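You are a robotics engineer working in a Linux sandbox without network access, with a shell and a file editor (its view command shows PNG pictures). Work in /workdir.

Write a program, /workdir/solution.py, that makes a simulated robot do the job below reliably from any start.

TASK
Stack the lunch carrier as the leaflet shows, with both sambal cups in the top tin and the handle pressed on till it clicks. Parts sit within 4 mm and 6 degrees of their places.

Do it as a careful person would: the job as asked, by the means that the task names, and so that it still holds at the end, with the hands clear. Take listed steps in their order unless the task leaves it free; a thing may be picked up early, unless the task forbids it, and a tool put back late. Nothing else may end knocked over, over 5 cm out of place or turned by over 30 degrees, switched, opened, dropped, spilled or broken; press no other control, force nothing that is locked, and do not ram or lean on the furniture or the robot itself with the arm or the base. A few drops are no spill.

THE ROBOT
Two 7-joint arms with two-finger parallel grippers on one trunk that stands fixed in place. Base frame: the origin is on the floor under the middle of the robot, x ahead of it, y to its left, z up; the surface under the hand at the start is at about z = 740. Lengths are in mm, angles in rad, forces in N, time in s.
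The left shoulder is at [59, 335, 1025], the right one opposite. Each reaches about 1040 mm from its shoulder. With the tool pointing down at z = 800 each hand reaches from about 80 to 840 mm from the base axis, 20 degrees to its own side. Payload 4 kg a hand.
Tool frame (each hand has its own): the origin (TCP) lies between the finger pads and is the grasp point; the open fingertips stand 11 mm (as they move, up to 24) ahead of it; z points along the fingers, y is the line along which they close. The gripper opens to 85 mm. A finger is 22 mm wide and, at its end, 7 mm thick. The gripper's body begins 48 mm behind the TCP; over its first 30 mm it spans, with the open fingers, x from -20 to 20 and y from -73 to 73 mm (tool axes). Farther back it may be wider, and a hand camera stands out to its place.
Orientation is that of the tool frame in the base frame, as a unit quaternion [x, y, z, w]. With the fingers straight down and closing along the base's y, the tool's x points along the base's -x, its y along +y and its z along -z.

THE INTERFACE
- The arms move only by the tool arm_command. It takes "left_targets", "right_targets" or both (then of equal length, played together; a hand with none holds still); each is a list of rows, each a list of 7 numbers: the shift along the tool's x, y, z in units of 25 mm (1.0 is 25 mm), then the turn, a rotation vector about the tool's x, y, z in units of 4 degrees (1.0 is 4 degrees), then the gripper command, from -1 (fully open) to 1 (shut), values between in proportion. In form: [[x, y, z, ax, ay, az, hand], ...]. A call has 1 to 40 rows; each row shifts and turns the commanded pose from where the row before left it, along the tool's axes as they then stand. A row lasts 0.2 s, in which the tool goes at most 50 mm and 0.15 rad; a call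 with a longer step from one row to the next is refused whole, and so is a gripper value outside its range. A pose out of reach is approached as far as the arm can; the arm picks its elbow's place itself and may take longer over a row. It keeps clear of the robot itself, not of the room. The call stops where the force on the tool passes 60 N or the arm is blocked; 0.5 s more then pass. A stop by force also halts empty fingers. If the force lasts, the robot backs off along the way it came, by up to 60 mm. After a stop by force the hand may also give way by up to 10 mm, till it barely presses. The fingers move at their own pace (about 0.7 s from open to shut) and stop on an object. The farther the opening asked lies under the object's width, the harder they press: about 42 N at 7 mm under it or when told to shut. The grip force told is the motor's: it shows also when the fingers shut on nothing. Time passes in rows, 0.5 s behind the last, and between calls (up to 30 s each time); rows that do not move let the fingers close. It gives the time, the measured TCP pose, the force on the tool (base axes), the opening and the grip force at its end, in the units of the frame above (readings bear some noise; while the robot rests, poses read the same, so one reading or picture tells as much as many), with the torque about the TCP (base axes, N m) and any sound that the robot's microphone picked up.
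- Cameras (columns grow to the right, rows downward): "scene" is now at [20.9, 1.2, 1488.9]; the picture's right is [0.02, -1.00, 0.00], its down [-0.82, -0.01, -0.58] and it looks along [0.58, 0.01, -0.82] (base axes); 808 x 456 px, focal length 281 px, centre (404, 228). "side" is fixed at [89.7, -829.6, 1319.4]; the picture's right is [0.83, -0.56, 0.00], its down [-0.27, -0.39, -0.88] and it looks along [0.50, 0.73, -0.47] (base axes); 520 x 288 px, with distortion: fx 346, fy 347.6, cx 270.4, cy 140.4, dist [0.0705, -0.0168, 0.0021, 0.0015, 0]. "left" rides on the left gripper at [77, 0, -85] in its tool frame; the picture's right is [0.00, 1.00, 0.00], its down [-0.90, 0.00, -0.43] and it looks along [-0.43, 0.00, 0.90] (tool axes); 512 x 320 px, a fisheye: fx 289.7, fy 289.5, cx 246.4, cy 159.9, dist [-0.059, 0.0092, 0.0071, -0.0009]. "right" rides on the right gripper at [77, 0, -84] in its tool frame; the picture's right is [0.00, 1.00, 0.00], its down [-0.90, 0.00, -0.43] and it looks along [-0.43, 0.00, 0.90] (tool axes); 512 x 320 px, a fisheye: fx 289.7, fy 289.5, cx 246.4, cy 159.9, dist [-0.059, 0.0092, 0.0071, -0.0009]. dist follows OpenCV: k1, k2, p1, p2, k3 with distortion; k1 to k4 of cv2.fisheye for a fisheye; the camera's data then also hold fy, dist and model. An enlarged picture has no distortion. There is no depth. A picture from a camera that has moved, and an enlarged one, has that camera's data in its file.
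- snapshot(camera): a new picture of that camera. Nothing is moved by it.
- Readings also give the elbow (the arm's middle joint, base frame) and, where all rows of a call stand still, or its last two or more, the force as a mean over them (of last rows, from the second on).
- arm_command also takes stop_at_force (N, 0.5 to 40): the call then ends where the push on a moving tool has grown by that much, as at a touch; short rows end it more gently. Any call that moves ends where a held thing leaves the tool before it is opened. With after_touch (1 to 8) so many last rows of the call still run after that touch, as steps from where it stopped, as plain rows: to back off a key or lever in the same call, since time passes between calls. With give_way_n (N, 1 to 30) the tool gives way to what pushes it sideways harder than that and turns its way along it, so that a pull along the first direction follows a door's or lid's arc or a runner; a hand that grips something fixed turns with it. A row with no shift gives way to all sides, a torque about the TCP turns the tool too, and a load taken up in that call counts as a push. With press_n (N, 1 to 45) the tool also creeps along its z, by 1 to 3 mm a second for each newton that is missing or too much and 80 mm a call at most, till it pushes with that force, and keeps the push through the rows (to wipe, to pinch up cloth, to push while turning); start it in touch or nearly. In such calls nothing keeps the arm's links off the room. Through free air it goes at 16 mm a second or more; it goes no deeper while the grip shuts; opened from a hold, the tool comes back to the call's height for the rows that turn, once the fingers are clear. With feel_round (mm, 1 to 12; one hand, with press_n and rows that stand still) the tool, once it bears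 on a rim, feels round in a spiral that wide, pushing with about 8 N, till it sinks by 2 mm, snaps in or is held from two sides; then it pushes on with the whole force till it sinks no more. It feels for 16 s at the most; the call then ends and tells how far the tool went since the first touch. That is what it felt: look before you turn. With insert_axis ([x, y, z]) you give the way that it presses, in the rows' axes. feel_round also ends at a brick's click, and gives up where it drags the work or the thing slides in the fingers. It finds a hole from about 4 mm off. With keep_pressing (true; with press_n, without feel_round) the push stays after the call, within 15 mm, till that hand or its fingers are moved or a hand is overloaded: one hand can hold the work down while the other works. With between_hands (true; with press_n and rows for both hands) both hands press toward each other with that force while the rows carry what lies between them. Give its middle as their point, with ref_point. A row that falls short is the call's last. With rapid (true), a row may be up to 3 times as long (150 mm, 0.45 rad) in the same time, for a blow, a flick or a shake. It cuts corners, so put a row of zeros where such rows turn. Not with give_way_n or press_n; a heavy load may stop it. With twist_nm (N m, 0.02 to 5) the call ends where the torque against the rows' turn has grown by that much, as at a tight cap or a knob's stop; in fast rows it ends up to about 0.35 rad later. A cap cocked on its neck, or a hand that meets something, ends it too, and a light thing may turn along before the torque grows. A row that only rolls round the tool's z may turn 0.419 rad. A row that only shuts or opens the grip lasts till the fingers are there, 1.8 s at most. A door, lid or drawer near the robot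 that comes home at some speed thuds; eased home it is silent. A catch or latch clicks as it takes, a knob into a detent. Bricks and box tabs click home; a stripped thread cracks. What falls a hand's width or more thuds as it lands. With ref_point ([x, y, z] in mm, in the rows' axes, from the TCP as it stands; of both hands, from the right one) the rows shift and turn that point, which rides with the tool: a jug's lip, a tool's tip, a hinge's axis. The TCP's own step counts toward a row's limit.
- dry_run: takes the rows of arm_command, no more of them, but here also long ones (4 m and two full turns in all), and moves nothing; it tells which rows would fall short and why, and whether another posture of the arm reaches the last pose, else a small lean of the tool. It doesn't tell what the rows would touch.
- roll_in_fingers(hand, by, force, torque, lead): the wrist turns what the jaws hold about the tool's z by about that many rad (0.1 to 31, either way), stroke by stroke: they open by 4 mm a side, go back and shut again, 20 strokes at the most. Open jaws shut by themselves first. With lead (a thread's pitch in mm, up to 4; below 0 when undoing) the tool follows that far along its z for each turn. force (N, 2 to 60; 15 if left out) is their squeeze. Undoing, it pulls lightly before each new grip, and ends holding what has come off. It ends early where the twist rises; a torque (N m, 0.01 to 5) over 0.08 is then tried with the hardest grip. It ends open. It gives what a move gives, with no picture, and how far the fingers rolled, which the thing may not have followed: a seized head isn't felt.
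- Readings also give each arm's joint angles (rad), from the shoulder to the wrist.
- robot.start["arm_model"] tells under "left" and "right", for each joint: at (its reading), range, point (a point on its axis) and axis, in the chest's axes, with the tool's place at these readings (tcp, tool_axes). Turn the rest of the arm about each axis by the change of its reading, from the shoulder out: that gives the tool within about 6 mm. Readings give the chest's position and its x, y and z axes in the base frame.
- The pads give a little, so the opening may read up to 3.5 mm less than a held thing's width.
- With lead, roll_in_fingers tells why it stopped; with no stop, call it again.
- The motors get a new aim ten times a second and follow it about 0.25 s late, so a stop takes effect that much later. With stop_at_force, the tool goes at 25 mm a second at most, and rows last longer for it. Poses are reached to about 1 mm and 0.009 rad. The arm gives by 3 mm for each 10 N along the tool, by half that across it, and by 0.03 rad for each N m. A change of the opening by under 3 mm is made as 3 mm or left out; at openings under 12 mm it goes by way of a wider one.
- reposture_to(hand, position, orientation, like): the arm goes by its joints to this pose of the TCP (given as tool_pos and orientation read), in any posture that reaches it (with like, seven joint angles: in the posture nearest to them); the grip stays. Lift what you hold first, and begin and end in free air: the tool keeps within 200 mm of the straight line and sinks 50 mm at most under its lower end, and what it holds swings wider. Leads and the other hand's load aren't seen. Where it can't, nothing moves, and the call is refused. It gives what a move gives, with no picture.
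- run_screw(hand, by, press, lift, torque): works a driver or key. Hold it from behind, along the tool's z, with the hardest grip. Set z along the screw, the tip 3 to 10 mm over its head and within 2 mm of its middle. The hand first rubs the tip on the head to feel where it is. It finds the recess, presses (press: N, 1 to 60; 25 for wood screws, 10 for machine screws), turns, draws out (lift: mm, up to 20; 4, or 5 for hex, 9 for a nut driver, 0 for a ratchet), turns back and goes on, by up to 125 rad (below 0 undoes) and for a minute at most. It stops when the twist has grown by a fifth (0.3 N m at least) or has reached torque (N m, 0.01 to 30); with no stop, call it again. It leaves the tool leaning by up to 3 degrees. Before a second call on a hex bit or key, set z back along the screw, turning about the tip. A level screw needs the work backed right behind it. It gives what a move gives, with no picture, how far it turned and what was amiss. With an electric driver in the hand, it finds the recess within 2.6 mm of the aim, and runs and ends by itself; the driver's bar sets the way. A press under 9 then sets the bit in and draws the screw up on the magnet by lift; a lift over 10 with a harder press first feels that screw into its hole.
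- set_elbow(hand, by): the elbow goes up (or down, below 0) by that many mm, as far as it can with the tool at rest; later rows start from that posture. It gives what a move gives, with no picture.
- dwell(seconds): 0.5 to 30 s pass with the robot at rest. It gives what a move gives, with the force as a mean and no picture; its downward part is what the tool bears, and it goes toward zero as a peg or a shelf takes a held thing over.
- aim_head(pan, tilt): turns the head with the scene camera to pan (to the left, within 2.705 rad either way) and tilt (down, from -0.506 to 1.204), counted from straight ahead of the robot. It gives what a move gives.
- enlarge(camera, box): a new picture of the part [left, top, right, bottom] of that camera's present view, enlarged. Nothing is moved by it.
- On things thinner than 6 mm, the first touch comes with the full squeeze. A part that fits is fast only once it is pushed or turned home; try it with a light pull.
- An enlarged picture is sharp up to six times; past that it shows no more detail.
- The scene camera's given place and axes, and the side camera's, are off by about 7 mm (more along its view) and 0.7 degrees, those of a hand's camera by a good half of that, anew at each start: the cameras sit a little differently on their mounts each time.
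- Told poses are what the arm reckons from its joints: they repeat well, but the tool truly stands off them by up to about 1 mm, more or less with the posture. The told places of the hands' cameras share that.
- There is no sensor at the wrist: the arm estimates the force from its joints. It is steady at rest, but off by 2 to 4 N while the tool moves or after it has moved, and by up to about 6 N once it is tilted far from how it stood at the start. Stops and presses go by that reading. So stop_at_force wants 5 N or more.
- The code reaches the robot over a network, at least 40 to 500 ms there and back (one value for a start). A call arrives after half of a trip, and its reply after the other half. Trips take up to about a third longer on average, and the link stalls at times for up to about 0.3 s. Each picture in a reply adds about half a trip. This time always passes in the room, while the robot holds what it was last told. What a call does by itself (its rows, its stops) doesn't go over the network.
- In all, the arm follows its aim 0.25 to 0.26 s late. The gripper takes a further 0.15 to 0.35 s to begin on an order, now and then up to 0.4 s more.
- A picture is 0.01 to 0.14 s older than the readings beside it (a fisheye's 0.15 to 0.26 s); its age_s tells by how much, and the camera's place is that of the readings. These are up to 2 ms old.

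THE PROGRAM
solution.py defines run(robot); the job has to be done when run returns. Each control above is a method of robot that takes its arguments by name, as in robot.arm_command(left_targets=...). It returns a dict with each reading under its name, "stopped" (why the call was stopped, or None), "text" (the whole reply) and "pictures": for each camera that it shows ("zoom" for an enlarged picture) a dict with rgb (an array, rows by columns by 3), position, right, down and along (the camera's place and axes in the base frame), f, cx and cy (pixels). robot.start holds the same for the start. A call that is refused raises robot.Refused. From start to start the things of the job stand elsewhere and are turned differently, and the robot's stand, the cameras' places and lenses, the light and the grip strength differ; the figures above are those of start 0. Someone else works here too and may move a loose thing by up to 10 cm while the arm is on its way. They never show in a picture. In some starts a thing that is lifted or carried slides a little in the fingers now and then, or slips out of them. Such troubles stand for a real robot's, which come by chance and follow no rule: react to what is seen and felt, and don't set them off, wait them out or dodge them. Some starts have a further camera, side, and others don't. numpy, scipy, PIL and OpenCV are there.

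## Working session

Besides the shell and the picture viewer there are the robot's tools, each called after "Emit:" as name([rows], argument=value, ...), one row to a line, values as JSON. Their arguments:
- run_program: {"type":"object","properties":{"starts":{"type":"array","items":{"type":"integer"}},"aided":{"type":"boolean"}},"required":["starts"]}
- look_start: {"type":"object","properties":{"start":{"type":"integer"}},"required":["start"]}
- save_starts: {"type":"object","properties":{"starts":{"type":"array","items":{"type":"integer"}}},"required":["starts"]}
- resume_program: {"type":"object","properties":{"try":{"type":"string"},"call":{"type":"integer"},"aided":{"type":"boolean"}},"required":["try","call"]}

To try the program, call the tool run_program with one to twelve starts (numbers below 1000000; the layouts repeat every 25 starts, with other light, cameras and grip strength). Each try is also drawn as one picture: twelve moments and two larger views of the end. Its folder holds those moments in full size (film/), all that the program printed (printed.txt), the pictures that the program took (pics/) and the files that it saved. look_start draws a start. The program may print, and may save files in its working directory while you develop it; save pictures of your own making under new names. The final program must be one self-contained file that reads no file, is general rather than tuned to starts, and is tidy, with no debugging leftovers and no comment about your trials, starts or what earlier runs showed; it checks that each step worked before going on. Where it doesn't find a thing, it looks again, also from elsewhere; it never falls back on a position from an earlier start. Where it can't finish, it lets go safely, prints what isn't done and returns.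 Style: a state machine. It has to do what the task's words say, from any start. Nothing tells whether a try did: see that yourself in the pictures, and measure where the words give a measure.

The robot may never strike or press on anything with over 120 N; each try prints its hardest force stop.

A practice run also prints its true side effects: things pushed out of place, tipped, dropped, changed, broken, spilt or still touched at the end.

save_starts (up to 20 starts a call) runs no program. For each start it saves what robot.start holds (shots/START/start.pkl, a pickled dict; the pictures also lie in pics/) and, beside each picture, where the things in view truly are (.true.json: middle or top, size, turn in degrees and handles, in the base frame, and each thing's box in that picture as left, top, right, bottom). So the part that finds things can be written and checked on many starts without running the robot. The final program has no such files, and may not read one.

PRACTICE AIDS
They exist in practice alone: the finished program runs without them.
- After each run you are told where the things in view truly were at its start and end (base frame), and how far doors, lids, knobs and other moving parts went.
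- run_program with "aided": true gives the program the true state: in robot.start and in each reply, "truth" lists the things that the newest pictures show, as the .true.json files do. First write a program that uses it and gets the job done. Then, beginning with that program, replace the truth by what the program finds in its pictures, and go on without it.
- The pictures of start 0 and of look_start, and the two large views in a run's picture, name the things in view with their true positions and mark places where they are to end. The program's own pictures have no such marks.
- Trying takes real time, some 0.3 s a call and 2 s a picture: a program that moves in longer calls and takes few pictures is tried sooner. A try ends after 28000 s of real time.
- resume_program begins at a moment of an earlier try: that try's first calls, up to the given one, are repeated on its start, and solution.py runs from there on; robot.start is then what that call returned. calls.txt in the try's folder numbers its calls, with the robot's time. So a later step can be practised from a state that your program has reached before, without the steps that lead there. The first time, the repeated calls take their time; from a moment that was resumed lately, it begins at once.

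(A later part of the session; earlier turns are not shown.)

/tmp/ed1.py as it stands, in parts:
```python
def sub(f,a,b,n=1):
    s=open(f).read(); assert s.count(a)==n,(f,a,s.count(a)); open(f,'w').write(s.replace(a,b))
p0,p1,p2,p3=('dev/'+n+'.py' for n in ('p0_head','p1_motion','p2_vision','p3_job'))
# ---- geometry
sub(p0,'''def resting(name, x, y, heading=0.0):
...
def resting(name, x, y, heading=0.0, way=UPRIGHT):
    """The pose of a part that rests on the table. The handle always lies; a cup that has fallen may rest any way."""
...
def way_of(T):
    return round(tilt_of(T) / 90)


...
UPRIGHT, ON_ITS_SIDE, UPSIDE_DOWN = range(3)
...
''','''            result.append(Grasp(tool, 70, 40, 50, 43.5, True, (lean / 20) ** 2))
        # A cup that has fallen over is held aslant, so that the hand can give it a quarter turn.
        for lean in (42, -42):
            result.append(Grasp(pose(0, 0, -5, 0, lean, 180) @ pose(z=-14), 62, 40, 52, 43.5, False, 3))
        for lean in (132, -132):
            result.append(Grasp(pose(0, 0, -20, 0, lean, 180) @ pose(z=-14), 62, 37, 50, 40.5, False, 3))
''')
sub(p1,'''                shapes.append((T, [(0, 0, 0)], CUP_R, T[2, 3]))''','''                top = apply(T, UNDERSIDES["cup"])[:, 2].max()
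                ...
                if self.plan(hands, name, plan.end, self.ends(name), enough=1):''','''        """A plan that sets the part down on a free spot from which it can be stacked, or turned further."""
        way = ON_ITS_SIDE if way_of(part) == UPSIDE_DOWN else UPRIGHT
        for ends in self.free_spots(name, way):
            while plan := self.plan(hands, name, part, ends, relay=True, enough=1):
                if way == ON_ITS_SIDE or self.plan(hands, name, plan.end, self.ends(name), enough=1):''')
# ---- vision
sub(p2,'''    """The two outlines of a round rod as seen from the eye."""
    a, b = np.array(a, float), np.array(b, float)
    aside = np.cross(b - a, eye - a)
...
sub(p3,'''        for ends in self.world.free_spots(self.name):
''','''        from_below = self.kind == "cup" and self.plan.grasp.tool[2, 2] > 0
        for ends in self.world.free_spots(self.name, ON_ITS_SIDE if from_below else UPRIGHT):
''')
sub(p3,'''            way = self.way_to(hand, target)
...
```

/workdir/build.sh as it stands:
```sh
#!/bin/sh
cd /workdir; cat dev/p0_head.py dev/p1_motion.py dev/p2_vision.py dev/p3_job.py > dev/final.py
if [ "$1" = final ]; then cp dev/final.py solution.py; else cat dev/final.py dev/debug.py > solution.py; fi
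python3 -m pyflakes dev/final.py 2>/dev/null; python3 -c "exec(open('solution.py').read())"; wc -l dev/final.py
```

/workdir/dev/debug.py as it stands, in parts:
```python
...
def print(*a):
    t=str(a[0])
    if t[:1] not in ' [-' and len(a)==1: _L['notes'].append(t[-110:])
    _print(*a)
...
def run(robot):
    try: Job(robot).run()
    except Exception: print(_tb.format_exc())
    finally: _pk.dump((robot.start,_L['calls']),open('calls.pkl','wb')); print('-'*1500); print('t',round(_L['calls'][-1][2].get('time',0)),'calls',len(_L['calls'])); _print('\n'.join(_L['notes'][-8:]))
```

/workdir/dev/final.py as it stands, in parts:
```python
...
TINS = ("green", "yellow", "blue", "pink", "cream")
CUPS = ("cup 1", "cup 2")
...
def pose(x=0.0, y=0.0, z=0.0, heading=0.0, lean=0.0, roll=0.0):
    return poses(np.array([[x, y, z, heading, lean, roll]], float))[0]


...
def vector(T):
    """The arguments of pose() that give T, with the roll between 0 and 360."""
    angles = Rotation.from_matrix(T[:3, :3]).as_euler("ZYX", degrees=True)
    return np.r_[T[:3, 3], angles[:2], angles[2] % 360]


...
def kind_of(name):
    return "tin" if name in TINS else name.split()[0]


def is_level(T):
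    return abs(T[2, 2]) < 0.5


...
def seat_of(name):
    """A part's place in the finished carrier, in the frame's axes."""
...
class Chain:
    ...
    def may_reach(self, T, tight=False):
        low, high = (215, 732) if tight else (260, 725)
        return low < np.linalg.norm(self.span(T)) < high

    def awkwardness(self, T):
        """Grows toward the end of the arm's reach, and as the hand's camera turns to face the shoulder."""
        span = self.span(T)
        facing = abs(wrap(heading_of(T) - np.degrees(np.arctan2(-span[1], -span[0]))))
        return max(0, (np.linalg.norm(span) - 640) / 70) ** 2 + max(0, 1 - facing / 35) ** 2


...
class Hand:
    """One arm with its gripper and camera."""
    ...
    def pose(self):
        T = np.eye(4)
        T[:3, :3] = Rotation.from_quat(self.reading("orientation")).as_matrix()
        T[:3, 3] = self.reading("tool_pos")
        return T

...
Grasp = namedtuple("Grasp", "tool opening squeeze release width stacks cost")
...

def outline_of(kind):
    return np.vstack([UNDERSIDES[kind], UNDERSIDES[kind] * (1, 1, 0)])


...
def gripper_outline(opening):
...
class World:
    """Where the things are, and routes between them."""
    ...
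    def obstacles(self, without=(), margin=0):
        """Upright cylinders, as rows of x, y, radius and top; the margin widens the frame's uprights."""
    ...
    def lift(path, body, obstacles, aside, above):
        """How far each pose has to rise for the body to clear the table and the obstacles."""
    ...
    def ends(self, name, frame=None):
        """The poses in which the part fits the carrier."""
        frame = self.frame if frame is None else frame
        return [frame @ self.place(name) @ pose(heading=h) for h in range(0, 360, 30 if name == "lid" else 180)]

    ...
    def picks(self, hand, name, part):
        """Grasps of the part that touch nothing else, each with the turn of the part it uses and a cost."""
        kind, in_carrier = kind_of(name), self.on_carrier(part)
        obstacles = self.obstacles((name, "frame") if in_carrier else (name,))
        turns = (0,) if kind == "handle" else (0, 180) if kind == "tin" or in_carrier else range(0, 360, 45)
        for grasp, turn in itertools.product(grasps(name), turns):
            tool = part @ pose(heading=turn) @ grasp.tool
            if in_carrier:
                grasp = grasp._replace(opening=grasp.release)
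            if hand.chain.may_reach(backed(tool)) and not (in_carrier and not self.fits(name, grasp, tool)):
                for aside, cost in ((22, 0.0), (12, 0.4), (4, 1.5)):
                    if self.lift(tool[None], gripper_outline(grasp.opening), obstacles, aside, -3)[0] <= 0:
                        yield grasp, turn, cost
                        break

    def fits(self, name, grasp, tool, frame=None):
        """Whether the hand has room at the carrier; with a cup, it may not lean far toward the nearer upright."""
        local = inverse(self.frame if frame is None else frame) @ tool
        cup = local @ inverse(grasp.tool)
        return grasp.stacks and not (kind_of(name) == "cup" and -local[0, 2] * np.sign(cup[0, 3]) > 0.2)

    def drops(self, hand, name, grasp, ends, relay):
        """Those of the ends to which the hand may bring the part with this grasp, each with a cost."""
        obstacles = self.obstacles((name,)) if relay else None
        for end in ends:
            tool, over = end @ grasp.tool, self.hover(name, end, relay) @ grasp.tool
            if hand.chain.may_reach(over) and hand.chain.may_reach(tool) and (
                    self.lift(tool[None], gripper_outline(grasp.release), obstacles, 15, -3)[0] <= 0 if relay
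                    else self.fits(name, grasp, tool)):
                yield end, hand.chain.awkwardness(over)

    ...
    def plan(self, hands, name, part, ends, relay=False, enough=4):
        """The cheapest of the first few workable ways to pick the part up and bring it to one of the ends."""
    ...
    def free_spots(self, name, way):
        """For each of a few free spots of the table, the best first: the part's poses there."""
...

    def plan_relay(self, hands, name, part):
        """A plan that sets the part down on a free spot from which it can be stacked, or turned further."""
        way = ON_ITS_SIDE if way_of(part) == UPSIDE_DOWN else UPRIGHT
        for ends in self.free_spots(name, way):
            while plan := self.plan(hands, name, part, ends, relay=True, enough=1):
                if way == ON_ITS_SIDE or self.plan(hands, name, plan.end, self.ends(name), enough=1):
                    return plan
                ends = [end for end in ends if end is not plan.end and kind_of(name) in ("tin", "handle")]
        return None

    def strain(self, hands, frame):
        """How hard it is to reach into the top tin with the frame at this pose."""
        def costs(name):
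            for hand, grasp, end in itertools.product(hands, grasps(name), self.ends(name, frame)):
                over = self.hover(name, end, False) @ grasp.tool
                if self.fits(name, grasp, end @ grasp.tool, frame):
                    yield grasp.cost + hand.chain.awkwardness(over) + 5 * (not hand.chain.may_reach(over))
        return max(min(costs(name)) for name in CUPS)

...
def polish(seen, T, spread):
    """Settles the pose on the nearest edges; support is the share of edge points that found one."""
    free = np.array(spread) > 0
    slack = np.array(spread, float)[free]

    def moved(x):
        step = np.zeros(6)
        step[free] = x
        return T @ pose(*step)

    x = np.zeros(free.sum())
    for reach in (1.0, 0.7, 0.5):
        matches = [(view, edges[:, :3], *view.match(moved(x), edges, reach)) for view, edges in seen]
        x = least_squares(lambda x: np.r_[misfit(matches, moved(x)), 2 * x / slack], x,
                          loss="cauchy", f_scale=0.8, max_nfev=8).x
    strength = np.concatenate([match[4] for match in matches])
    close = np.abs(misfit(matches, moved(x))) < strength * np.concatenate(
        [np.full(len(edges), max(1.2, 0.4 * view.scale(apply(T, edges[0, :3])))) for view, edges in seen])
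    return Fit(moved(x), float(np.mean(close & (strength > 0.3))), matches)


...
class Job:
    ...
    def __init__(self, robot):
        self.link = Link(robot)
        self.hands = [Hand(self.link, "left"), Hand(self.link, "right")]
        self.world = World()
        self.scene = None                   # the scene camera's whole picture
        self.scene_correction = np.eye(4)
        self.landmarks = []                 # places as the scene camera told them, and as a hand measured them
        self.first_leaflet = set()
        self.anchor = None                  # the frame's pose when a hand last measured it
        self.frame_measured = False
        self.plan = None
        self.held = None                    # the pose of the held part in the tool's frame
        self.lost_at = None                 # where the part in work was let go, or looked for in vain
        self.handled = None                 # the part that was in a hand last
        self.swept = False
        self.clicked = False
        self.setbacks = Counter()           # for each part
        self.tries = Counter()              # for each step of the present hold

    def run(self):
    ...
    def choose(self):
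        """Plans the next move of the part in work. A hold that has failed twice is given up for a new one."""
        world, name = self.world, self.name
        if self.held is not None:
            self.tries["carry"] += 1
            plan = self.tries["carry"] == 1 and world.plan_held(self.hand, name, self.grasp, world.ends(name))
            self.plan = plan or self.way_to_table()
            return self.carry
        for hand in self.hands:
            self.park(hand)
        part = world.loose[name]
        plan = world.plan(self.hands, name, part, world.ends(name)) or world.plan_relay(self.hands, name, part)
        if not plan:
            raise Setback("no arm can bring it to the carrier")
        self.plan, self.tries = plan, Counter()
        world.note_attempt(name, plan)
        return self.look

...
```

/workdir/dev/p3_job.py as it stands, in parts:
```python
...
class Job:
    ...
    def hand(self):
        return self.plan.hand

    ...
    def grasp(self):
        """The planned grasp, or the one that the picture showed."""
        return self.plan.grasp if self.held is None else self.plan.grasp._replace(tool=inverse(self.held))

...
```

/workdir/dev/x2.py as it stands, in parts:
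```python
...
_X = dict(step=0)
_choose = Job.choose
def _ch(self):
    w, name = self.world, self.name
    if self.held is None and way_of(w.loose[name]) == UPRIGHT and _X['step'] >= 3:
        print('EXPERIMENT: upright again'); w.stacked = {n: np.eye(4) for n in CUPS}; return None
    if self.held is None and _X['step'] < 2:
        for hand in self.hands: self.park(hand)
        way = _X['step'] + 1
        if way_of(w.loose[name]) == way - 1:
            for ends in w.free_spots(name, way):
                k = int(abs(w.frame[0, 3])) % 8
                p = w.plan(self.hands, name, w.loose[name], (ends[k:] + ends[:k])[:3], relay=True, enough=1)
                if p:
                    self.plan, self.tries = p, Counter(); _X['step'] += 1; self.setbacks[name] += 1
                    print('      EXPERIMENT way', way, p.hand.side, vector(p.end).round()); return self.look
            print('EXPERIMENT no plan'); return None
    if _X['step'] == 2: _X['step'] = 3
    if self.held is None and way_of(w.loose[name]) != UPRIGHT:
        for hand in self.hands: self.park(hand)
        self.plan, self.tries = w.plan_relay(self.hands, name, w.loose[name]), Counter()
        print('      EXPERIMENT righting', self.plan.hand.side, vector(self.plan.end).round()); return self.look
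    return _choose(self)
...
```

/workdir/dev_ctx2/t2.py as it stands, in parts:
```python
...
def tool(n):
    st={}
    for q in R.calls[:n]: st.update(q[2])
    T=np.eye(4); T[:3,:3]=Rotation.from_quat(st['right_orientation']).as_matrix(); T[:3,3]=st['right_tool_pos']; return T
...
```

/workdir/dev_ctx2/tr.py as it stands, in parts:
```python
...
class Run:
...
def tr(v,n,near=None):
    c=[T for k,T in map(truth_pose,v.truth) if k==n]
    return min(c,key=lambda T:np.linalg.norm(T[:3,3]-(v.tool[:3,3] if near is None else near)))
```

```bash
cd /workdir; cat > /tmp/ed4.py <<'E'
exec(open('/tmp/ed1.py').read().split('# ---- geometry')[0])
sub(p2,'''                          loss="cauchy", f_scale=0.8, max_nfev=8).x''','''                          bounds=(-slack, slack), loss="cauchy", f_scale=0.8, max_nfev=8).x''')
E
python3 /tmp/ed4.py; cat dev/tplan.py | head -30; cat > dev/t24.py <<'E'
exec(open('dev/tr.py').read()); exec(open('dev/p3_job.py').read())
class FakeLink:
    def __init__(s,st): s.state=st
R=Run('runs/014_start5'); st=dict(R.start)
H=[Hand(FakeLink(st),s) for s in('left','right')]
for c in R.calls: st.update(c[2])
w=World(); 
for k,T in map(truth_pose,R.start['truth']):
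    if k=='frame': w.frame=T
    elif k not in('leaflet','cup') and k not in TINS: w.loose[k]=T
    if T is not None: w.known_table.append(T[:2,3])
for n in TINS: w.stacked[n]=seat_of(n)
rng=np.random.default_rng(0)
for way in (1,2):
  for i in range(14):
    while True:
        x,y,h=rng.uniform(330,850),rng.uniform(-550,550),rng.uniform(0,360)
        o=w.obstacles(('cup 1',))
        if (np.hypot(o[:,0]-x,o[:,1]-y)-o[:,2]).min()>35: break
    P=w.loose['cup 1']=resting('cup',x,y,h,way); t0=time.time()
    p=w.plan(H,'cup 1',P,w.ends('cup 1')) or w.plan_relay(H,'cup 1',P)
    print(way,round(x),round(y),round(h),[len(list(w.picks(hh,'cup 1',P))) for hh in H],p and (p.hand.side,p.relay,vector(p.grasp.tool)[3:].round(),vector(p.end).round(),round(p.cost,1)),f'{time.time()-t0:.0f}s',flush=True)
E
python3 dev/t24.py
```

```text
import pickle,json,time,sys
exec(open('dev/p0_head.py').read()+open('dev/p1_motion.py').read()+open('dev/p2_vision.py').read())
class FR:
    def __init__(s,d): s.start=d
def truth_pose(t):
    n=t['name']; x,y,z=t['centre']
    if 'handle' in n:
        T=resting('handle',x,y,t['yaw']); T[:2,3]+=24*T[:2,2]; return 'handle',T
    n=[k for k in TINS+('cup','lid','frame') if k in n][0]
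    return n,resting(n,x,y,t['yaw'])
def setup(s,rng=None):
    d=pickle.load(open(f'shots/{s}/start.pkl','rb')); link=Link(FR(d)); hands=[Hand(link,'left'),Hand(link,'right')]
    w=World(); c=0; w.leaflet=find_leaflet(View(d['pictures']['scene']))
    for t in json.load(open(f'shots/{s}/pics/000_scene.true.json'))['things']:
        if 'leaflet' in t['name']: continue
        if rng: t['yaw']=rng.uniform(-180,180)
        n,T=truth_pose(t)
        if n=='cup': c+=1; n=f'cup {c}'
        if n=='frame': w.frame=T
        else: w.loose[n]=T
    w.known_table=[T[:2,3] for T in w.loose.values()]
    return link,hands,w
def put(link,h,q,T):
    link.state[h.side+'_joint angles']=q; link.state[h.side+'_tool_pos']=T[:3,3]; link.state[h.side+'_orientation']=Rotation.from_matrix(T[:3,:3]).as_quat()
def goto(link,w,h,T,body,wo=()):
    r=w.route(h,h.joints,h.pose,T,body,w.obstacles(wo))
    if r is None: return False
    put(link,h,r[1],T); return True
def straight(link,h,T):
    r=h.chain.follow(h.joints,line(h.pose,T))
1 661 -253 15 [0, 2] None 0s
1 339 345 329 [5, 0] ('left', True, array([  0.,  27., 180.]), array([470.,   0., 767., 180.,   0.,   0.]), np.float64(4.7)) 0s
1 645 252 196 [5, 5] ('right', False, array([  0.,  10., 180.]), array([583.,  53., 946., 169.,   0.,   0.]), np.float64(1.2)) 0s
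1 816 347 1 [1, 0] None 0s
1 776 -513 263 [0, 0] None 0s
1 421 399 195 [2, 5] ('right', True, array([  0.,  20., 180.]), array([470.,   0., 767., 135.,   0.,   0.]), np.float64(1.5)) 0s
1 486 -85 10 [2, 2] None 0s
1 395 188 233 [7, 5] ('left', False, array([  0.,  10., 180.]), array([583.,  53., 946., 169.,   0.,   0.]), np.float64(2.7)) 0s
1 650 -128 359 [2, 2] None 0s
1 840 204 234 [2, 0] None 1s
1 688 -122 49 [0, 2] None 0s
1 583 428 336 [4, 0] ('left', True, array([  0., -42., 180.]), array([470.,   0., 767.,   0.,   0.,   0.]), np.float64(6.3)) 0s
1 639 -178 141 [5, 5] ('right', False, array([  0.,  10., 180.]), array([583.,  53., 946., 169.,   0.,   0.]), np.float64(2.5)) 0s
1 793 -300 224 [0, 5] ('right', False, array([  0.,  10., 180.]), array([583.,  53., 946., 169.,   0.,   0.]), np.float64(0.9)) 0s
2 374 366 283 [10, 6] ('left', True, array([180., -48., 360.]), array([470.,   0., 763.,   0.,  83.,   0.]), np.float64(3.6)) 0s
2 454 414 21 [12, 6] ('left', True, array([180., -48., 360.]), array([470.,   0., 763.,   0.,  83.,   0.]), np.float64(3.4)) 0s
2 505 -385 162 [5, 14] ('right', True, array([180., -48., 360.]), array([470.,   0., 763.,   0.,  83.,   0.]), np.float64(3.4)) 0s
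2 744 -296 19 [2, 8] ('right', True, array([180., -48., 360.]), array([470.,   0., 763.,   0.,  83.,   0.]), np.float64(3.4)) 0s
2 540 -332 33 [5, 14] ('right', True, array([180., -48., 360.]), array([470.,   0., 763.,   0.,  83.,   0.]), np.float64(4.7)) 0s
2 632 -221 242 [4, 8] ('right', True, array([180., -48., 360.]), array([470.,   0., 763.,   0.,  83.,   0.]), np.float64(3.3)) 0s
2 434 486 131 [12, 4] ('left', True, array([180., -48., 360.]), array([470.,   0., 763.,   0.,  83.,   0.]), np.float64(3.6)) 0s
2 385 142 334 [10, 8] ('left', True, array([180., -48., 360.]), array([470.,   0., 763.,   0.,  83.,   0.]), np.float64(3.2)) 0s
2 559 500 180 [11, 0] ('left', True, array([180., -48., 360.]), array([470.,   0., 763.,   0.,  83.,   0.]), np.float64(3.4)) 0s
2 551 132 358 [6, 4] ('left', True, array([180., -48., 360.]), array([470.,   0., 763.,   0.,  83.,   0.]), np.float64(5.7)) 0s
2 823 -44 273 [0, 2] ('right', True, array([180., -48., 360.]), array([470.,   0., 763.,   0.,  83.,   0.]), np.float64(3.6)) 0s
2 546 258 256 [8, 4] ('left', True, array([180., -48., 360.]), array([470.,   0., 763.,   0.,  83.,   0.]), np.float64(3.5)) 0s
2 815 -424 262 [0, 6] ('right', True, array([180., -48., 360.]), array([470.,   0., 763.,   0.,  83.,   0.]), np.float64(3.5)) 0s
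2 812 515 5 [5, 0] ('left', True, array([180., -48., 360.]), array([470.,   0., 763.,  45.,  83.,   0.]), np.float64(3.8)) 0s
```

```bash
cd /workdir; cat > /tmp/ed5.py <<'E'
exec(open('/tmp/ed1.py').read().split('# ---- geometry')[0])
sub(p1,'''        # A cup that has fallen over is held aslant, so that the hand can give it a quarter turn.
        for lean in (42, -42):
            result.append(Grasp(pose(0, 0, -5, 0, lean, 180) @ pose(z=-14), 62, 40, 52, 43.5, False, 3))
        for lean in (132, -132):
            result.append(Grasp(pose(0, 0, -20, 0, lean, 180) @ pose(z=-14), 62, 37, 50, 40.5, False, 3))
''','''        # For a cup that has fallen over: from its side, or from its foot, where it is narrower.
        for lean in (42, -42, 65, -65, 83, -83, 105, -105):
            result.append(Grasp(pose(0, 0, -5, 0, lean, 180) @ pose(z=-14), 62, 40, 52, 43.5, False, 3))
        for lean in (132, -132, 148, -148):
            result.append(Grasp(pose(0, 0, -20, 0, lean, 180) @ pose(z=-14), 62, 37, 50, 40.5, False, 3))
''')
sub(p1,'''        way = ON_ITS_SIDE if way_of(part) == UPSIDE_DOWN else UPRIGHT
        for ends in self.free_spots(name, way):
            while plan := self.plan(hands, name, part, ends, relay=True, enough=1):
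                if way == ON_ITS_SIDE or self.plan(hands, name, plan.end, self.ends(name), enough=1):
                    return plan
                ends = [end for end in ends if end is not plan.end and kind_of(name) in ("tin", "handle")]
''','''        fallen = way_of(part) if name in CUPS else UPRIGHT
        for way in (UPRIGHT, ON_ITS_SIDE) if fallen else (UPRIGHT,):
            for ends in self.free_spots(name, way):
                while plan := self.plan(hands, name, part, ends, relay=True, enough=1):
                    if fallen == UPSIDE_DOWN or self.plan(hands, name, plan.end, self.ends(name), enough=1):
                        return plan
                    ends = [end for end in ends if end is not plan.end and (name in TINS or is_level(end))]
''')
sub(p1,'''gripper_outline(grasp.opening), obstacles, aside, -3)[0]''','''gripper_outline(grasp.opening), obstacles, aside, HEADROOM[kind])[0]''')
sub(p1,'''            if hand.chain.may_reach(over) and hand.chain.may_reach(tool) and (
                    self.lift(tool[None], gripper_outline(grasp.release), obstacles, 15, -3)[0] <= 0 if relay
                    else self.fits(name, grasp, tool)):
                yield end, hand.chain.awkwardness(over)''','''            if hand.chain.may_reach(over) and hand.chain.may_reach(tool) and (
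                    self.lift(tool[None], gripper_outline(grasp.release), obstacles, 15, HEADROOM[kind_of(name)])[0] <= 0
                    if relay else self.fits(name, grasp, tool)):
                yield end, hand.chain.awkwardness(over)''')
sub(p1,'''

def outline_of(kind):''','''# How far the gripper's outline, which is drawn generously at the fingertips, stays over the table in a grasp.
HEADROOM = {"tin": -3, "cup": 4, "lid": -3, "handle": -3}


def outline_of(kind):''')
sub(p3,'''        from_below = self.kind == "cup" and self.plan.grasp.tool[2, 2] > 0
        for ends in self.world.free_spots(self.name, ON_ITS_SIDE if from_below else UPRIGHT):
''','''        sideways = self.kind == "cup" and self.plan.grasp.tool[2, 2] > -0.5
        for ends in self.world.free_spots(self.name, ON_ITS_SIDE if sideways else UPRIGHT):
''')
E
python3 /tmp/ed5.py; sed -i 's/range(14)/range(22 if way==1 else 6)/' dev/t24.py; python3 dev/t24.py | sed 's/array//g; s/np.float64//; s/ \+/ /g'
```

```text
1 661 -253 15 [0, 8] ('right', True, ([ 0., -65., 180.]), ([470., 0., 767., 0., 0., 0.]), (4.2)) 0s
1 339 345 329 [8, 0] ('left', True, ([ 0., 27., 180.]), ([470., 0., 767., 180., 0., 0.]), (4.7)) 0s
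1 645 252 196 [10, 4] ('left', True, ([ 0., 27., 180.]), ([470., 0., 767., 180., 0., 0.]), (3.3)) 0s
1 816 347 1 [3, 0] None 7s
1 776 -513 263 [0, 0] None 1s
1 421 399 195 [8, 4] ('right', True, ([ 0., 20., 180.]), ([470., 0., 767., 135., 0., 0.]), (1.5)) 0s
1 486 -85 10 [9, 8] ('right', True, ([ 0., -65., 180.]), ([470., 0., 767., 90., 0., 0.]), (5.1)) 0s
1 395 188 233 [13, 8] ('left', True, ([ 0., 20., 180.]), ([470., 0., 767., 180., 0., 0.]), (2.6)) 0s
1 650 -128 359 [5, 9] None 13s
1 840 204 234 [2, 0] None 2s
1 688 -122 49 [0, 7] None 11s
1 583 428 336 [11, 0] ('left', True, ([ 0., -65., 180.]), ([470., 0., 767., 0., 0., 0.]), (3.7)) 0s
1 639 -178 141 [6, 10] ('left', True, ([ 0., 20., 180.]), ([470., 0., 767., 180., 0., 0.]), (1.2)) 0s
1 793 -300 224 [0, 6] ('right', True, ([ 0., 20., 180.]), ([470., 0., 767., 135., 0., 0.]), (1.1)) 0s
1 374 366 283 [13, 6] ('right', True, ([ 0., 20., 180.]), ([470., 0., 767., 135., 0., 0.]), (1.0)) 1s
1 454 414 21 [9, 3] ('left', True, ([ 0., 27., 180.]), ([470., 0., 767., 180., 0., 0.]), (5.4)) 0s
1 505 -385 162 [3, 8] ('left', True, ([ 0., 20., 180.]), ([470., 0., 767., 180., 0., 0.]), (3.0)) 0s
1 744 -296 19 [0, 7] None 10s
1 540 -332 33 [0, 12] ('right', True, ([ 0., -65., 180.]), ([470., 0., 767., 0., 0., 0.]), (3.6)) 0s
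1 632 -221 242 [0, 10] ('right', True, ([ 0., 20., 180.]), ([470., 0., 767., 135., 0., 0.]), (1.2)) 0s
1 434 486 131 [13, 0] ('left', True, ([ 0., 27., 180.]), ([470., 0., 767., 180., 0., 0.]), (4.3)) 0s
1 385 142 334 [6, 9] ('left', True, ([ 0., -65., 180.]), ([470., 0., 767., 45., 0., 0.]), (3.1)) 0s
2 559 500 180 [27, 0] ('left', True, ([180., -48., 360.]), ([470., 0., 763., 0., 83., 0.]), (3.4)) 0s
2 551 132 358 [10, 6] ('left', True, ([180., -48., 360.]), ([470., 0., 763., 0., 83., 0.]), (5.7)) 1s
2 823 -44 273 [2, 6] ('right', True, ([180., -48., 360.]), ([470., 0., 763., 0., 83., 0.]), (3.6)) 0s
2 546 258 256 [24, 10] ('left', True, ([180., -48., 360.]), ([470., 0., 763., 0., 83., 0.]), (3.5)) 1s
2 815 -424 262 [0, 12] ('right', True, ([180., -48., 360.]), ([470., 0., 763., 0., 83., 0.]), (3.5)) 0s
2 812 515 5 [11, 0] ('left', True, ([180., -32., 360.]), ([470., 0., 763., 45., 83., 0.]), (3.2)) 0s
```

```bash
cd /workdir; cat > /tmp/ed6.py <<'E'
exec(open('/tmp/ed1.py').read().split('# ---- geometry')[0])
s=open(p1).read(); a=s.index('    def plan_relay('); b=s.index('    def strain(')
s=s[:a]+'''    def plan_relay(self, hands, name, part, way=UPRIGHT):
        """A plan that sets the part down on a free spot from which it can be stacked or, if it lies, set upright."""
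        for ends in self.free_spots(name, way):
            while plan := self.plan(hands, name, part, ends, relay=True, enough=1):
                if (self.plan(hands, name, plan.end, self.ends(name), enough=1)
                        or way == ON_ITS_SIDE and self.plan_relay(hands, name, plan.end)):
                    return plan
                ends = [end for end in ends if end is not plan.end and (name in TINS or is_level(end))]
        return None

    def next_move(self, hands, name):
        part = self.loose[name]
        return (self.plan(hands, name, part, self.ends(name)) or self.plan_relay(hands, name, part)
                or name in CUPS and way_of(part) != UPRIGHT and self.plan_relay(hands, name, part, ON_ITS_SIDE))

'''+s[b:]
open(p1,'w').write(s)
sub(p3,'''        part = world.loose[name]
        plan = world.plan(self.hands, name, part, world.ends(name)) or world.plan_relay(self.hands, name, part)
        if not plan:
''','''        self.picks[name] += 1
        plan = self.picks[name] <= 2 * self.PATIENCE and world.next_move(self.hands, name)
        if not plan:
''')
sub(p3,'''        self.setbacks = Counter()           # for each part
''','''        self.setbacks = Counter()           # for each part
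        self.picks = Counter()              # for each part
''')
E
python3 /tmp/ed6.py; sed -i "s/p=w.plan(H,'cup 1',P,w.ends('cup 1')) or w.plan_relay(H,'cup 1',P)/p=w.next_move(H,'cup 1')/" dev/t24.py; python3 dev/t24.py | sed 's/array//g; s/np.float64//; s/ \+/ /g' | grep -v "767\., "
```

```text
1 816 347 1 [3, 0] ('left', True, ([180., -75., 360.]), ([470., 0., 763., 90., 83., 360.]), (3.2)) 3s
1 776 -513 263 [0, 0] None 1s
1 650 -128 359 [5, 9] ('right', True, ([ 0., -83., 180.]), ([470., 0., 763., 90., 83., 360.]), (3.2)) 3s
1 840 204 234 [2, 0] None 2s
1 688 -122 49 [0, 7] ('right', True, ([180., -75., 360.]), ([470., 0., 763., 90., 83., 360.]), (3.1)) 3s
1 744 -296 19 [0, 7] ('right', True, ([180., -75., 360.]), ([470., 0., 763., 90., 83., 360.]), (3.1)) 3s
2 559 500 180 [27, 0] ('left', True, ([180., -48., 360.]), ([470., 0., 763., -45., 83., 360.]), (6.1)) 3s
2 551 132 358 [10, 6] ('left', True, ([180., -48., 360.]), ([470., 0., 763., -45., 83., 360.]), (8.4)) 3s
2 823 -44 273 [2, 6] ('right', True, ([180., -48., 360.]), ([470., 0., 763., 90., 83., 360.]), (3.7)) 2s
2 546 258 256 [24, 10] ('left', True, ([180., -48., 360.]), ([470., 0., 763., -45., 83., 360.]), (6.5)) 3s
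2 815 -424 262 [0, 12] ('right', True, ([180., -48., 360.]), ([470., 0., 763., 90., 83., 360.]), (3.6)) 2s
2 812 515 5 [11, 0] ('left', True, ([180., -48., 360.]), ([470., 0., 763., -45., 83., 360.]), (6.4)) 3s
```

```bash
cd /workdir; sed -i 's/(ends\[k:\] + ends\[:k\])\[:3\]/(ends[k:] + ends[:k])[:3 if way == 1 else 8]/; s/w.plan_relay(self.hands, name, w.loose\[name\]), Counter()/w.plan_relay(self.hands, name, w.loose[name]) or w.plan_relay(self.hands, name, w.loose[name], ON_ITS_SIDE), Counter()/' dev/x2.py; sed -i "s/^_choose = Job.choose/_choose = Job.choose\nWorld.ends = lambda self, name, frame=None: [pose(560, 0, 946, h) for h in (0, 90, 180, 270)]/" dev/x2.py; sed -i "s/print('-'\*1500)/print('-'*1900)/" dev/debug.py; ./build.sh; cat dev/x2.py >> solution.py
```

```text
1778 dev/final.py
```

Emit:
run_program(starts=[2,5,10], aided=true)

```text
start 2: the program ran to its end; ended at 111 s after 45 calls; force stops 0; side effects: none; picture: runs/015_start2/film.png
truly, at the start (base frame, mm): lunch carrier frame middle [595.0, 136.0, 863.0], turned 94.0 degrees; green lunch tin middle [481.0, -122.0, 763.0], turned -29.0 degrees; yellow lunch tin middle [405.0, 488.0, 763.0], turned 80.0 degrees; blue lunch tin middle [398.0, 51.0, 763.0], turned 6.0 degrees; pink lunch tin middle [595.0, 346.0, 763.0], turned 29.0 degrees; cream lunch tin middle [382.0, 277.0, 763.0], turned 37.0 degrees; sambal cup middle [600.0, -281.0, 753.0], turned 97.0 degrees; sambal cup middle [615.0, -376.0, 753.0], turned 2.0 degrees; lunch carrier lid middle [361.0, -321.0, 756.0], turned -72.0 degrees; lunch carrier handle middle [553.0, 561.0, 749.0], turned -70.0 degrees
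truly, at the end (base frame, mm): lunch carrier frame middle [595.0, 136.0, 863.0], turned 94.0 degrees; green lunch tin middle [481.0, -122.0, 763.0], turned -29.0 degrees; yellow lunch tin middle [405.0, 488.0, 763.0], turned 80.0 degrees; blue lunch tin middle [398.0, 51.0, 763.0], turned 6.0 degrees; pink lunch tin middle [595.0, 346.0, 763.0], turned 29.0 degrees; cream lunch tin middle [382.0, 277.0, 763.0], turned 37.0 degrees; sambal cup middle [520.0, -1.0, 760.0], turned -90.0 degrees; sambal cup middle [615.0, -376.0, 753.0], turned 2.0 degrees; lunch carrier lid middle [361.0, -321.0, 756.0], turned -72.0 degrees; lunch carrier handle middle [553.0, 561.0, 749.0], turned -70.0 degrees
 [ 1.  -1.5 -1.9 -0.   2.5 -0.5] err [ 2.4 -0.8 -1.8] tilt 3/0
[87s #34] cup 1 carry
[95s #35] cup 1 set_down
      fit#36 cup s2.0 sup 1.00 d [-0.9  0.9 -1.   0.  -2.6 -0.1] err [ 1.7  1.1 -1.9] tilt 80/78
[103s #41] cup 1 survey
      seen 3 of 10 missing {'lid', 'yellow', 'blue', 'handle', 'pink', 'cream', 'green'}
      cups [(array([ 507.,   -1.,  763., -180.,   83.,    0.]), 1), (array([ 617., -376.,  767.,    0.,    0.,    0.]), 0)] [([520.0, -1.0, 760.0], 83), ([615.0, -376.0, 753.0], 0)]
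EXPERIMENT no plan
Not done: cup 1, cup 2
----------------------------------------------------------------------------------------------------------------------------------------------------------------------------------------------------------------------------------------------------------------------------------------------------------------------------------------------------------------------------------------------------------------------------------------------------------------------------------------------------------------------------------------------------------------------------------------------------------------------------------------------------------------------------------------------------------------------------------------------------------------------------------------------------------------------------------------------------------------------------------------------------------------------------------------------------------------------------------------------------------------------------------------------------------------------------------------------------------------------------------------------------------------------------------------------------------------------------------------------------------------------------------------------------------------------------------------------------------------------------------------------------------------------------------------------------------------------------------------------------------------------------------------------------------------------------------------------------------------------------------------------------------------------------------------------------------------------------------------------------------------------------------------------------------------------------------------------------------------------------------------------------------------------------------------------------------------------------
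t 0 calls 45
EXPERIMENT no plan
Not done: cup 1, cup 2

start 5: the program ran to its end; ended at 126 s after 45 calls; force stops 0; side effects: none; picture: runs/015_start5/film.png
truly, at the start (base frame, mm): lunch carrier frame middle [611.0, 47.0, 863.0], turned 169.0 degrees; green lunch tin middle [607.0, -116.0, 763.0], turned -11.0 degrees; yellow lunch tin middle [390.0, 354.0, 763.0], turned 123.0 degrees; blue lunch tin middle [382.0, -106.0, 763.0], turned -143.0 degrees; pink lunch tin middle [606.0, 237.0, 763.0], turned -9.0 degrees; cream lunch tin middle [384.0, 156.0, 763.0], turned -101.0 degrees; sambal cup middle [590.0, -249.0, 753.0], turned -62.0 degrees; sambal cup middle [700.0, -268.0, 753.0], turned -13.0 degrees; lunch carrier lid middle [389.0, -321.0, 756.0], turned -12.0 degrees; lunch carrier handle middle [698.0, 410.0, 749.0], turned -125.0 degrees
truly, at the end (base frame, mm): lunch carrier frame middle [611.0, 47.0, 863.0], turned 169.0 degrees; green lunch tin middle [607.0, -116.0, 763.0], turned -11.0 degrees; yellow lunch tin middle [390.0, 354.0, 763.0], turned 123.0 degrees; blue lunch tin middle [382.0, -106.0, 763.0], turned -143.0 degrees; pink lunch tin middle [606.0, 237.0, 763.0], turned -9.0 degrees; cream lunch tin middle [384.0, 156.0, 763.0], turned -101.0 degrees; sambal cup middle [481.0, 16.0, 761.0], turned 84.0 degrees; sambal cup middle [700.0, -268.0, 753.0], turned -13.0 degrees; lunch carrier lid middle [389.0, -321.0, 756.0], turned -12.0 degrees; lunch carrier handle middle [698.0, 410.0, 749.0], turned -125.0 degrees
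91 d [ 0.7  0.7 -2.9  0.  -0.7 -1.9] err [-0.7  0.1 -2.4] tilt 2/0
[87s #34] cup 1 carry
[94s #35] cup 1 set_down
      fit#36 cup s2.0 sup 1.00 d [ 0.9 -0.1 -0.1 -0.   1.1 -1. ] err [ 2.2 -0.3 -0.9] tilt 84/84
[102s #40] cup 1 survey
      seen 3 of 10 missing {'pink', 'lid', 'handle', 'blue', 'green', 'cream', 'yellow'}
      cups [(array([468.,  17., 763., 178.,  83.,   0.]), 1), (array([ 703., -269.,  767.,    0.,    0.,    0.]), 0)] [([481.0, 16.0, 761.0], 83), ([700.0, -268.0, 753.0], 0)]
EXPERIMENT no plan
Not done: cup 1, cup 2
----------------------------------------------------------------------------------------------------------------------------------------------------------------------------------------------------------------------------------------------------------------------------------------------------------------------------------------------------------------------------------------------------------------------------------------------------------------------------------------------------------------------------------------------------------------------------------------------------------------------------------------------------------------------------------------------------------------------------------------------------------------------------------------------------------------------------------------------------------------------------------------------------------------------------------------------------------------------------------------------------------------------------------------------------------------------------------------------------------------------------------------------------------------------------------------------------------------------------------------------------------------------------------------------------------------------------------------------------------------------------------------------------------------------------------------------------------------------------------------------------------------------------------------------------------------------------------------------------------------------------------------------------------------------------------------------------------------------------------------------------------------------------------------------------------------------------------------------------------------------------------------------------------------------------------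------------------------------------------
t 126 calls 45
EXPERIMENT no plan
Not done: cup 1, cup 2

start 10: the program ran to its end; ended at 144 s after 49 calls; force stops 0; side effects: none; picture: runs/015_start10/film.png
truly, at the start (base frame, mm): lunch carrier frame middle [704.0, -54.0, 863.0], turned 98.0 degrees; green lunch tin middle [655.0, -226.0, 763.0], turned 175.0 degrees; yellow lunch tin middle [547.0, 360.0, 763.0], turned 95.0 degrees; blue lunch tin middle [474.0, -211.0, 763.0], turned 107.0 degrees; pink lunch tin middle [706.0, 109.0, 763.0], turned -177.0 degrees; cream lunch tin middle [515.0, 178.0, 763.0], turned -100.0 degrees; sambal cup middle [762.0, -486.0, 753.0], turned 130.0 degrees; sambal cup middle [659.0, -440.0, 753.0], turned 119.0 degrees; lunch carrier lid middle [485.0, -408.0, 756.0], turned 104.0 degrees; lunch carrier handle middle [690.0, 319.0, 749.0], turned 91.0 degrees
truly, at the end (base frame, mm): lunch carrier frame middle [618.0, -60.0, 863.0], turned 97.0 degrees; green lunch tin middle [655.0, -226.0, 763.0], turned 175.0 degrees; yellow lunch tin middle [547.0, 360.0, 763.0], turned 95.0 degrees; blue lunch tin middle [474.0, -211.0, 763.0], turned 107.0 degrees; pink lunch tin middle [706.0, 109.0, 763.0], turned -177.0 degrees; cream lunch tin middle [515.0, 178.0, 763.0], turned -100.0 degrees; sambal cup middle [762.0, -486.0, 753.0], turned 130.0 degrees; sambal cup middle [519.0, -8.0, 760.0], turned -131.0 degrees; lunch carrier lid middle [485.0, -408.0, 756.0], turned 104.0 degrees; lunch carrier handle middle [690.0, 319.0, 749.0], turned 91.0 degrees
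tilt 1/0
[117s #39] cup 1 carry
[126s #40] cup 1 set_down
      fit#41 cup s2.0 sup 0.93 d [ 0.2  0.3 -0.5 -0.  -2.1  1.4] err [ 0.5 -2.5 -0.8] tilt 81/84
[134s #45] cup 1 survey
      seen 3 of 10 missing {'yellow', 'blue', 'pink', 'lid', 'cream', 'green', 'handle'}
      cups [(array([510.,   1., 763., 138.,  83.,   0.]), 1), (array([ 767., -494.,  767.,    0.,    0.,    0.]), 0)] [([762.0, -486.0, 753.0], 0), ([519.0, -8.0, 760.0], 83)]
EXPERIMENT no plan
Not done: cup 1, cup 2
----------------------------------------------------------------------------------------------------------------------------------------------------------------------------------------------------------------------------------------------------------------------------------------------------------------------------------------------------------------------------------------------------------------------------------------------------------------------------------------------------------------------------------------------------------------------------------------------------------------------------------------------------------------------------------------------------------------------------------------------------------------------------------------------------------------------------------------------------------------------------------------------------------------------------------------------------------------------------------------------------------------------------------------------------------------------------------------------------------------------------------------------------------------------------------------------------------------------------------------------------------------------------------------------------------------------------------------------------------------------------------------------------------------------------------------------------------------------------------------------------------------------------------------------------------------------------------------------------------------------------------------------------------------------------------------------------------------------------------------------------------------------------------------------------------------------------------------------------------------------------------------------------------------------------------------------------------------------------
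t 0 calls 49
cup 1, measure: the carrier is not where it was last seen
EXPERIMENT no plan
Not done: cup 1, cup 2
```

```bash
cd /workdir; python3 - <<'E'
s=open('dev/x2.py').read()
a=s.index("                k = int("); b=s.index("                if p:")
s=s[:a]+"""                p = None
                for some in ([[e] for e in (ends[0], ends[1], ends[7], ends[2], ends[6])] if way == 1 else [ends]):
                    p = w.plan(self.hands, name, w.loose[name], some, relay=True, enough=1)
                    if p and (way == 2 or w.plan(self.hands, name, p.end, [resting(name, *p.end[:2, 3], h, 2) for h in range(0, 360, 45)], relay=True, enough=1)): break
                    p = None
"""+s[b:]
open('dev/x2.py','w').write(s)
E
cat >> dev/t24.py <<'E'
E
python3 - <<'E'
s=open('/workdir/dev/t24.py').read().split('rng=')[0]
import os; os.chdir('/workdir'); exec(s)
name='cup 1'; w.loose[name]=resting(name,590,-249)
ends=next(w.free_spots(name,1))
for e in ends:
    p=w.plan(H,name,w.loose[name],[e],relay=True,enough=1)
    q=p and w.plan(H, name, p.end, [resting(name, *p.end[:2, 3], h, 2) for h in range(0, 360, 45)], relay=True, enough=1)
    print(vector(e).round(),bool(p),bool(q))
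E
./build.sh; cat dev/x2.py >> solution.py
```

```text
[470.   0. 763.   0.  83.   0.] False False
[470.   0. 763.  45.  83.   0.] False False
[470.   0. 763.  90.  83. 360.] False False
[470.   0. 763. 135.  83. 360.] True True
[470.   0. 763. 180.  83.   0.] True False
[ 470.    0.  763. -135.   83.  360.] True False
[470.   0. 763. -90.  83. 360.] True False
[470.   0. 763. -45.  83. 360.] False False
1778 dev/final.py
```

Emit:
run_program(starts=[2,5,7], aided=true)

```text
start 2: the program ran to its end; ended at 184 s after 72 calls; force stops 0; side effects: none; picture: runs/016_start2/film.png
truly, at the start (base frame, mm): lunch carrier frame middle [595.0, 136.0, 863.0], turned 94.0 degrees; green lunch tin middle [481.0, -122.0, 763.0], turned -29.0 degrees; yellow lunch tin middle [405.0, 488.0, 763.0], turned 80.0 degrees; blue lunch tin middle [398.0, 51.0, 763.0], turned 6.0 degrees; pink lunch tin middle [595.0, 346.0, 763.0], turned 29.0 degrees; cream lunch tin middle [382.0, 277.0, 763.0], turned 37.0 degrees; sambal cup middle [600.0, -281.0, 753.0], turned 97.0 degrees; sambal cup middle [615.0, -376.0, 753.0], turned 2.0 degrees; lunch carrier lid middle [361.0, -321.0, 756.0], turned -72.0 degrees; lunch carrier handle middle [553.0, 561.0, 749.0], turned -70.0 degrees
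truly, at the end (base frame, mm): lunch carrier frame middle [595.0, 136.0, 863.0], turned 94.0 degrees; green lunch tin middle [481.0, -122.0, 763.0], turned -29.0 degrees; yellow lunch tin middle [405.0, 488.0, 763.0], turned 80.0 degrees; blue lunch tin middle [402.0, 54.0, 763.0], turned 3.0 degrees; pink lunch tin middle [595.0, 346.0, 763.0], turned 29.0 degrees; cream lunch tin middle [382.0, 277.0, 763.0], turned 37.0 degrees; sambal cup middle [600.0, -281.0, 753.0], turned 97.0 degrees; sambal cup middle [508.0, 2.0, 753.0], turned -90.0 degrees; lunch carrier lid middle [361.0, -321.0, 756.0], turned -72.0 degrees; lunch carrier handle middle [553.0, 561.0, 749.0], turned -70.0 degrees
p 0.85 d [ 0.3 -0.2 -0.1  0.  -0.  -0. ] err [ 1.1 -1.2 -1. ] tilt 0/1
[174s #68] cup 1 survey
      seen 3 of 10 missing {'lid', 'handle', 'yellow', 'green', 'pink', 'cream', 'blue'}
      cups [(array([510.,   2., 767.,   0.,   0.,   0.]), 0), (array([ 602., -282.,  767.,    0.,    0.,    0.]), 0)] [([600.0, -281.0, 753.0], 0), ([508.0, 2.0, 753.0], 0)]
EXPERIMENT: upright again
The lunch carrier is stacked and its handle has clicked.
---------------------------------------------------------------------------------------------------------------------------------------------------------------------------------------------------------------------------------------------------------------------------------------------------------------------------------------------------------------------------------------------------------------------------------------------------------------------------------------------------------------------------------------------------------------------------------------------------------------------------------------------------------------------------------------------------------------------------------------------------------------------------------------------------------------------------------------------------------------------------------------------------------------------------------------------------------------------------------------------------------------------------------------------------------------------------------------------------------------------------------------------------------------------------------------------------------------------------------------------------------------------------------------------------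-------------------------------------------------------------------------------------------------------------------------------------------------------------------------------------------------------------------------------------------------------------------------------------------------------------------------------------------------------------------------------------------------------------------------------------------------------------------------------------------------------------------------------------------------------------------------------------------------------------------------------------------------------------------------
t 0 calls 72
cup 1, take: the fingers touched something on their way to it
EXPERIMENT: upright again
The lunch carrier is stacked and its handle has clicked.

start 5: the program ran to its end; ended at 282 s after 103 calls; force stops 0; side effects: none; picture: runs/016_start5/film.png
truly, at the start (base frame, mm): lunch carrier frame middle [611.0, 47.0, 863.0], turned 169.0 degrees; green lunch tin middle [607.0, -116.0, 763.0], turned -11.0 degrees; yellow lunch tin middle [390.0, 354.0, 763.0], turned 123.0 degrees; blue lunch tin middle [382.0, -106.0, 763.0], turned -143.0 degrees; pink lunch tin middle [606.0, 237.0, 763.0], turned -9.0 degrees; cream lunch tin middle [384.0, 156.0, 763.0], turned -101.0 degrees; sambal cup middle [590.0, -249.0, 753.0], turned -62.0 degrees; sambal cup middle [700.0, -268.0, 753.0], turned -13.0 degrees; lunch carrier lid middle [389.0, -321.0, 756.0], turned -12.0 degrees; lunch carrier handle middle [698.0, 410.0, 749.0], turned -125.0 degrees
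truly, at the end (base frame, mm): lunch carrier frame middle [611.0, 47.0, 863.0], turned 169.0 degrees; green lunch tin middle [607.0, -116.0, 763.0], turned -11.0 degrees; yellow lunch tin middle [390.0, 354.0, 763.0], turned 123.0 degrees; blue lunch tin middle [382.0, -106.0, 763.0], turned -143.0 degrees; pink lunch tin middle [606.0, 237.0, 763.0], turned -9.0 degrees; cream lunch tin middle [384.0, 156.0, 763.0], turned -101.0 degrees; sambal cup middle [470.0, 18.0, 753.0], turned -27.0 degrees; sambal cup middle [700.0, -268.0, 753.0], turned -13.0 degrees; lunch carrier lid middle [389.0, -321.0, 756.0], turned -12.0 degrees; lunch carrier handle middle [698.0, 410.0, 749.0], turned -125.0 degrees
 [ 2.7  2.2 -3.2] tilt 10/1
      fit#93 cup s18.0 sup 0.66 d [ -7.7  -1.6  -5.8  -0.  -10.7  -0. ] err [ 4.4  1.  -3.7] tilt 11/1
[272s #99] cup 1 survey
      seen 3 of 10 missing {'cream', 'lid', 'handle', 'green', 'blue', 'pink', 'yellow'}
      cups [(array([471.,  19., 767.,   0.,   0.,   0.]), 0), (array([ 702., -269.,  767.,    0.,    0.,    0.]), 0)] [([470.0, 18.0, 753.0], 0), ([700.0, -268.0, 753.0], 0)]
EXPERIMENT: upright again
The lunch carrier is stacked and its handle has clicked.
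----------------------------------------------------------------------------------------------------------------------------------------------------------------------------------------------------------------------------------------------------------------------------------------------------------------------------------------------------------------------------------------------------------------------------------------------------------------------------------------------------------------------------------------------------------------------------------------------------------------------------------------------------------------------------------------------------------------------------------------------------------------------------------------------------------------------------------------------------------------------------------------------------------------------------------------------------------------------------------------------------------------------------------------------------------------------------------------------------------------------------------------------------------------------------------------------------------------------------------------------------------------------------------------------------------------------------------------------------------------------------------------------------------------------------------------------------------------------------------------------------------------------------------------------------------------------------------------------------------------------------------------------------------------------------------------------------------------------------------------------------------------------------------------------------------------------------------------------------------------------------------------------------------------------------------------------------------------------------
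t 0 calls 103
EXPERIMENT: upright again
The lunch carrier is stacked and its handle has clicked.

start 7: the program ran to its end; ended at 263 s after 105 calls; force stops 0; side effects: none; picture: runs/016_start7/film.png
truly, at the start (base frame, mm): lunch carrier frame middle [615.0, 114.0, 863.0], turned -89.0 degrees; green lunch tin middle [658.0, -127.0, 763.0], turned 87.0 degrees; yellow lunch tin middle [450.0, 519.0, 763.0], turned -92.0 degrees; blue lunch tin middle [459.0, -144.0, 763.0], turned -32.0 degrees; pink lunch tin middle [613.0, 306.0, 763.0], turned 55.0 degrees; cream lunch tin middle [400.0, 159.0, 763.0], turned -41.0 degrees; sambal cup middle [640.0, -435.0, 753.0], turned -88.0 degrees; sambal cup middle [838.0, -216.0, 753.0], turned 159.0 degrees; lunch carrier lid middle [485.0, -385.0, 756.0], turned -177.0 degrees; lunch carrier handle middle [658.0, 512.0, 749.0], turned -168.0 degrees
truly, at the end (base frame, mm): lunch carrier frame middle [671.0, 173.0, 863.0], turned -91.0 degrees; green lunch tin middle [658.0, -127.0, 763.0], turned 87.0 degrees; yellow lunch tin middle [450.0, 519.0, 763.0], turned -92.0 degrees; blue lunch tin middle [459.0, -144.0, 763.0], turned -32.0 degrees; pink lunch tin middle [613.0, 306.0, 763.0], turned 55.0 degrees; cream lunch tin middle [400.0, 159.0, 763.0], turned -41.0 degrees; sambal cup middle [640.0, -435.0, 753.0], turned -88.0 degrees; sambal cup middle [487.0, 0.0, 753.0], turned 175.0 degrees; lunch carrier lid middle [485.0, -385.0, 756.0], turned -177.0 degrees; lunch carrier handle middle [658.0, 512.0, 749.0], turned -168.0 degrees; lunch carrier leaflet middle [857.0, 114.0, 873.0], turned -91.0 degrees
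y([488.,  -0., 767.,   0.,   0.,   0.]), 0), (array([ 641., -438.,  767.,    0.,    0.,    0.]), 0)] [([640.0, -435.0, 753.0], 0), ([487.0, 0.0, 753.0], 0)]
[252s #103] cup 1 measure
      fit#105 frame s5 sup 0.89 d [-1.5  1.4 -0.4 -0.8  0.   0. ] err [ 0.5 -1.1  0.1] -0.2
      fit#105 frame s1.2 sup 0.93 d [ 0.1 -0.2 -0.6 -0.   0.   0. ] err [ 0.7 -1.  -0.1] -0.2
      scene [-0.23 -3.96 -0.02  0.51 -0.08  0.55]
EXPERIMENT: upright again
The lunch carrier is stacked and its handle has clicked.
--------------------------------------------------------------------------------------------------------------------------------------------------------------------------------------------------------------------------------------------------------------------------------------------------------------------------------------------------------------------------------------------------------------------------------------------------------------------------------------------------------------------------------------------------------------------------------------------------------------------------------------------------------------------------------------------------------------------------------------------------------------------------------------------------------------------------------------------------------------------------------------------------------------------------------------------------------------------------------------------------------------------------------------------------------------------------------------------------------------------------------------------------------------------------------------------------------------------------------------------------------------------------------------------------------------------------------------------------------------------------------------------------------------------------------------------------------------------------------------------------------------------------------------------------------------------------------------------------------------------------------------------------------------------------------------------------------------------------------------------------------------------------------------------------------------------------------------------------------------------------------------------------------------------------------------------------------------------------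--
t 0 calls 105
EXPERIMENT: upright again
The lunch carrier is stacked and its handle has clicked.
```

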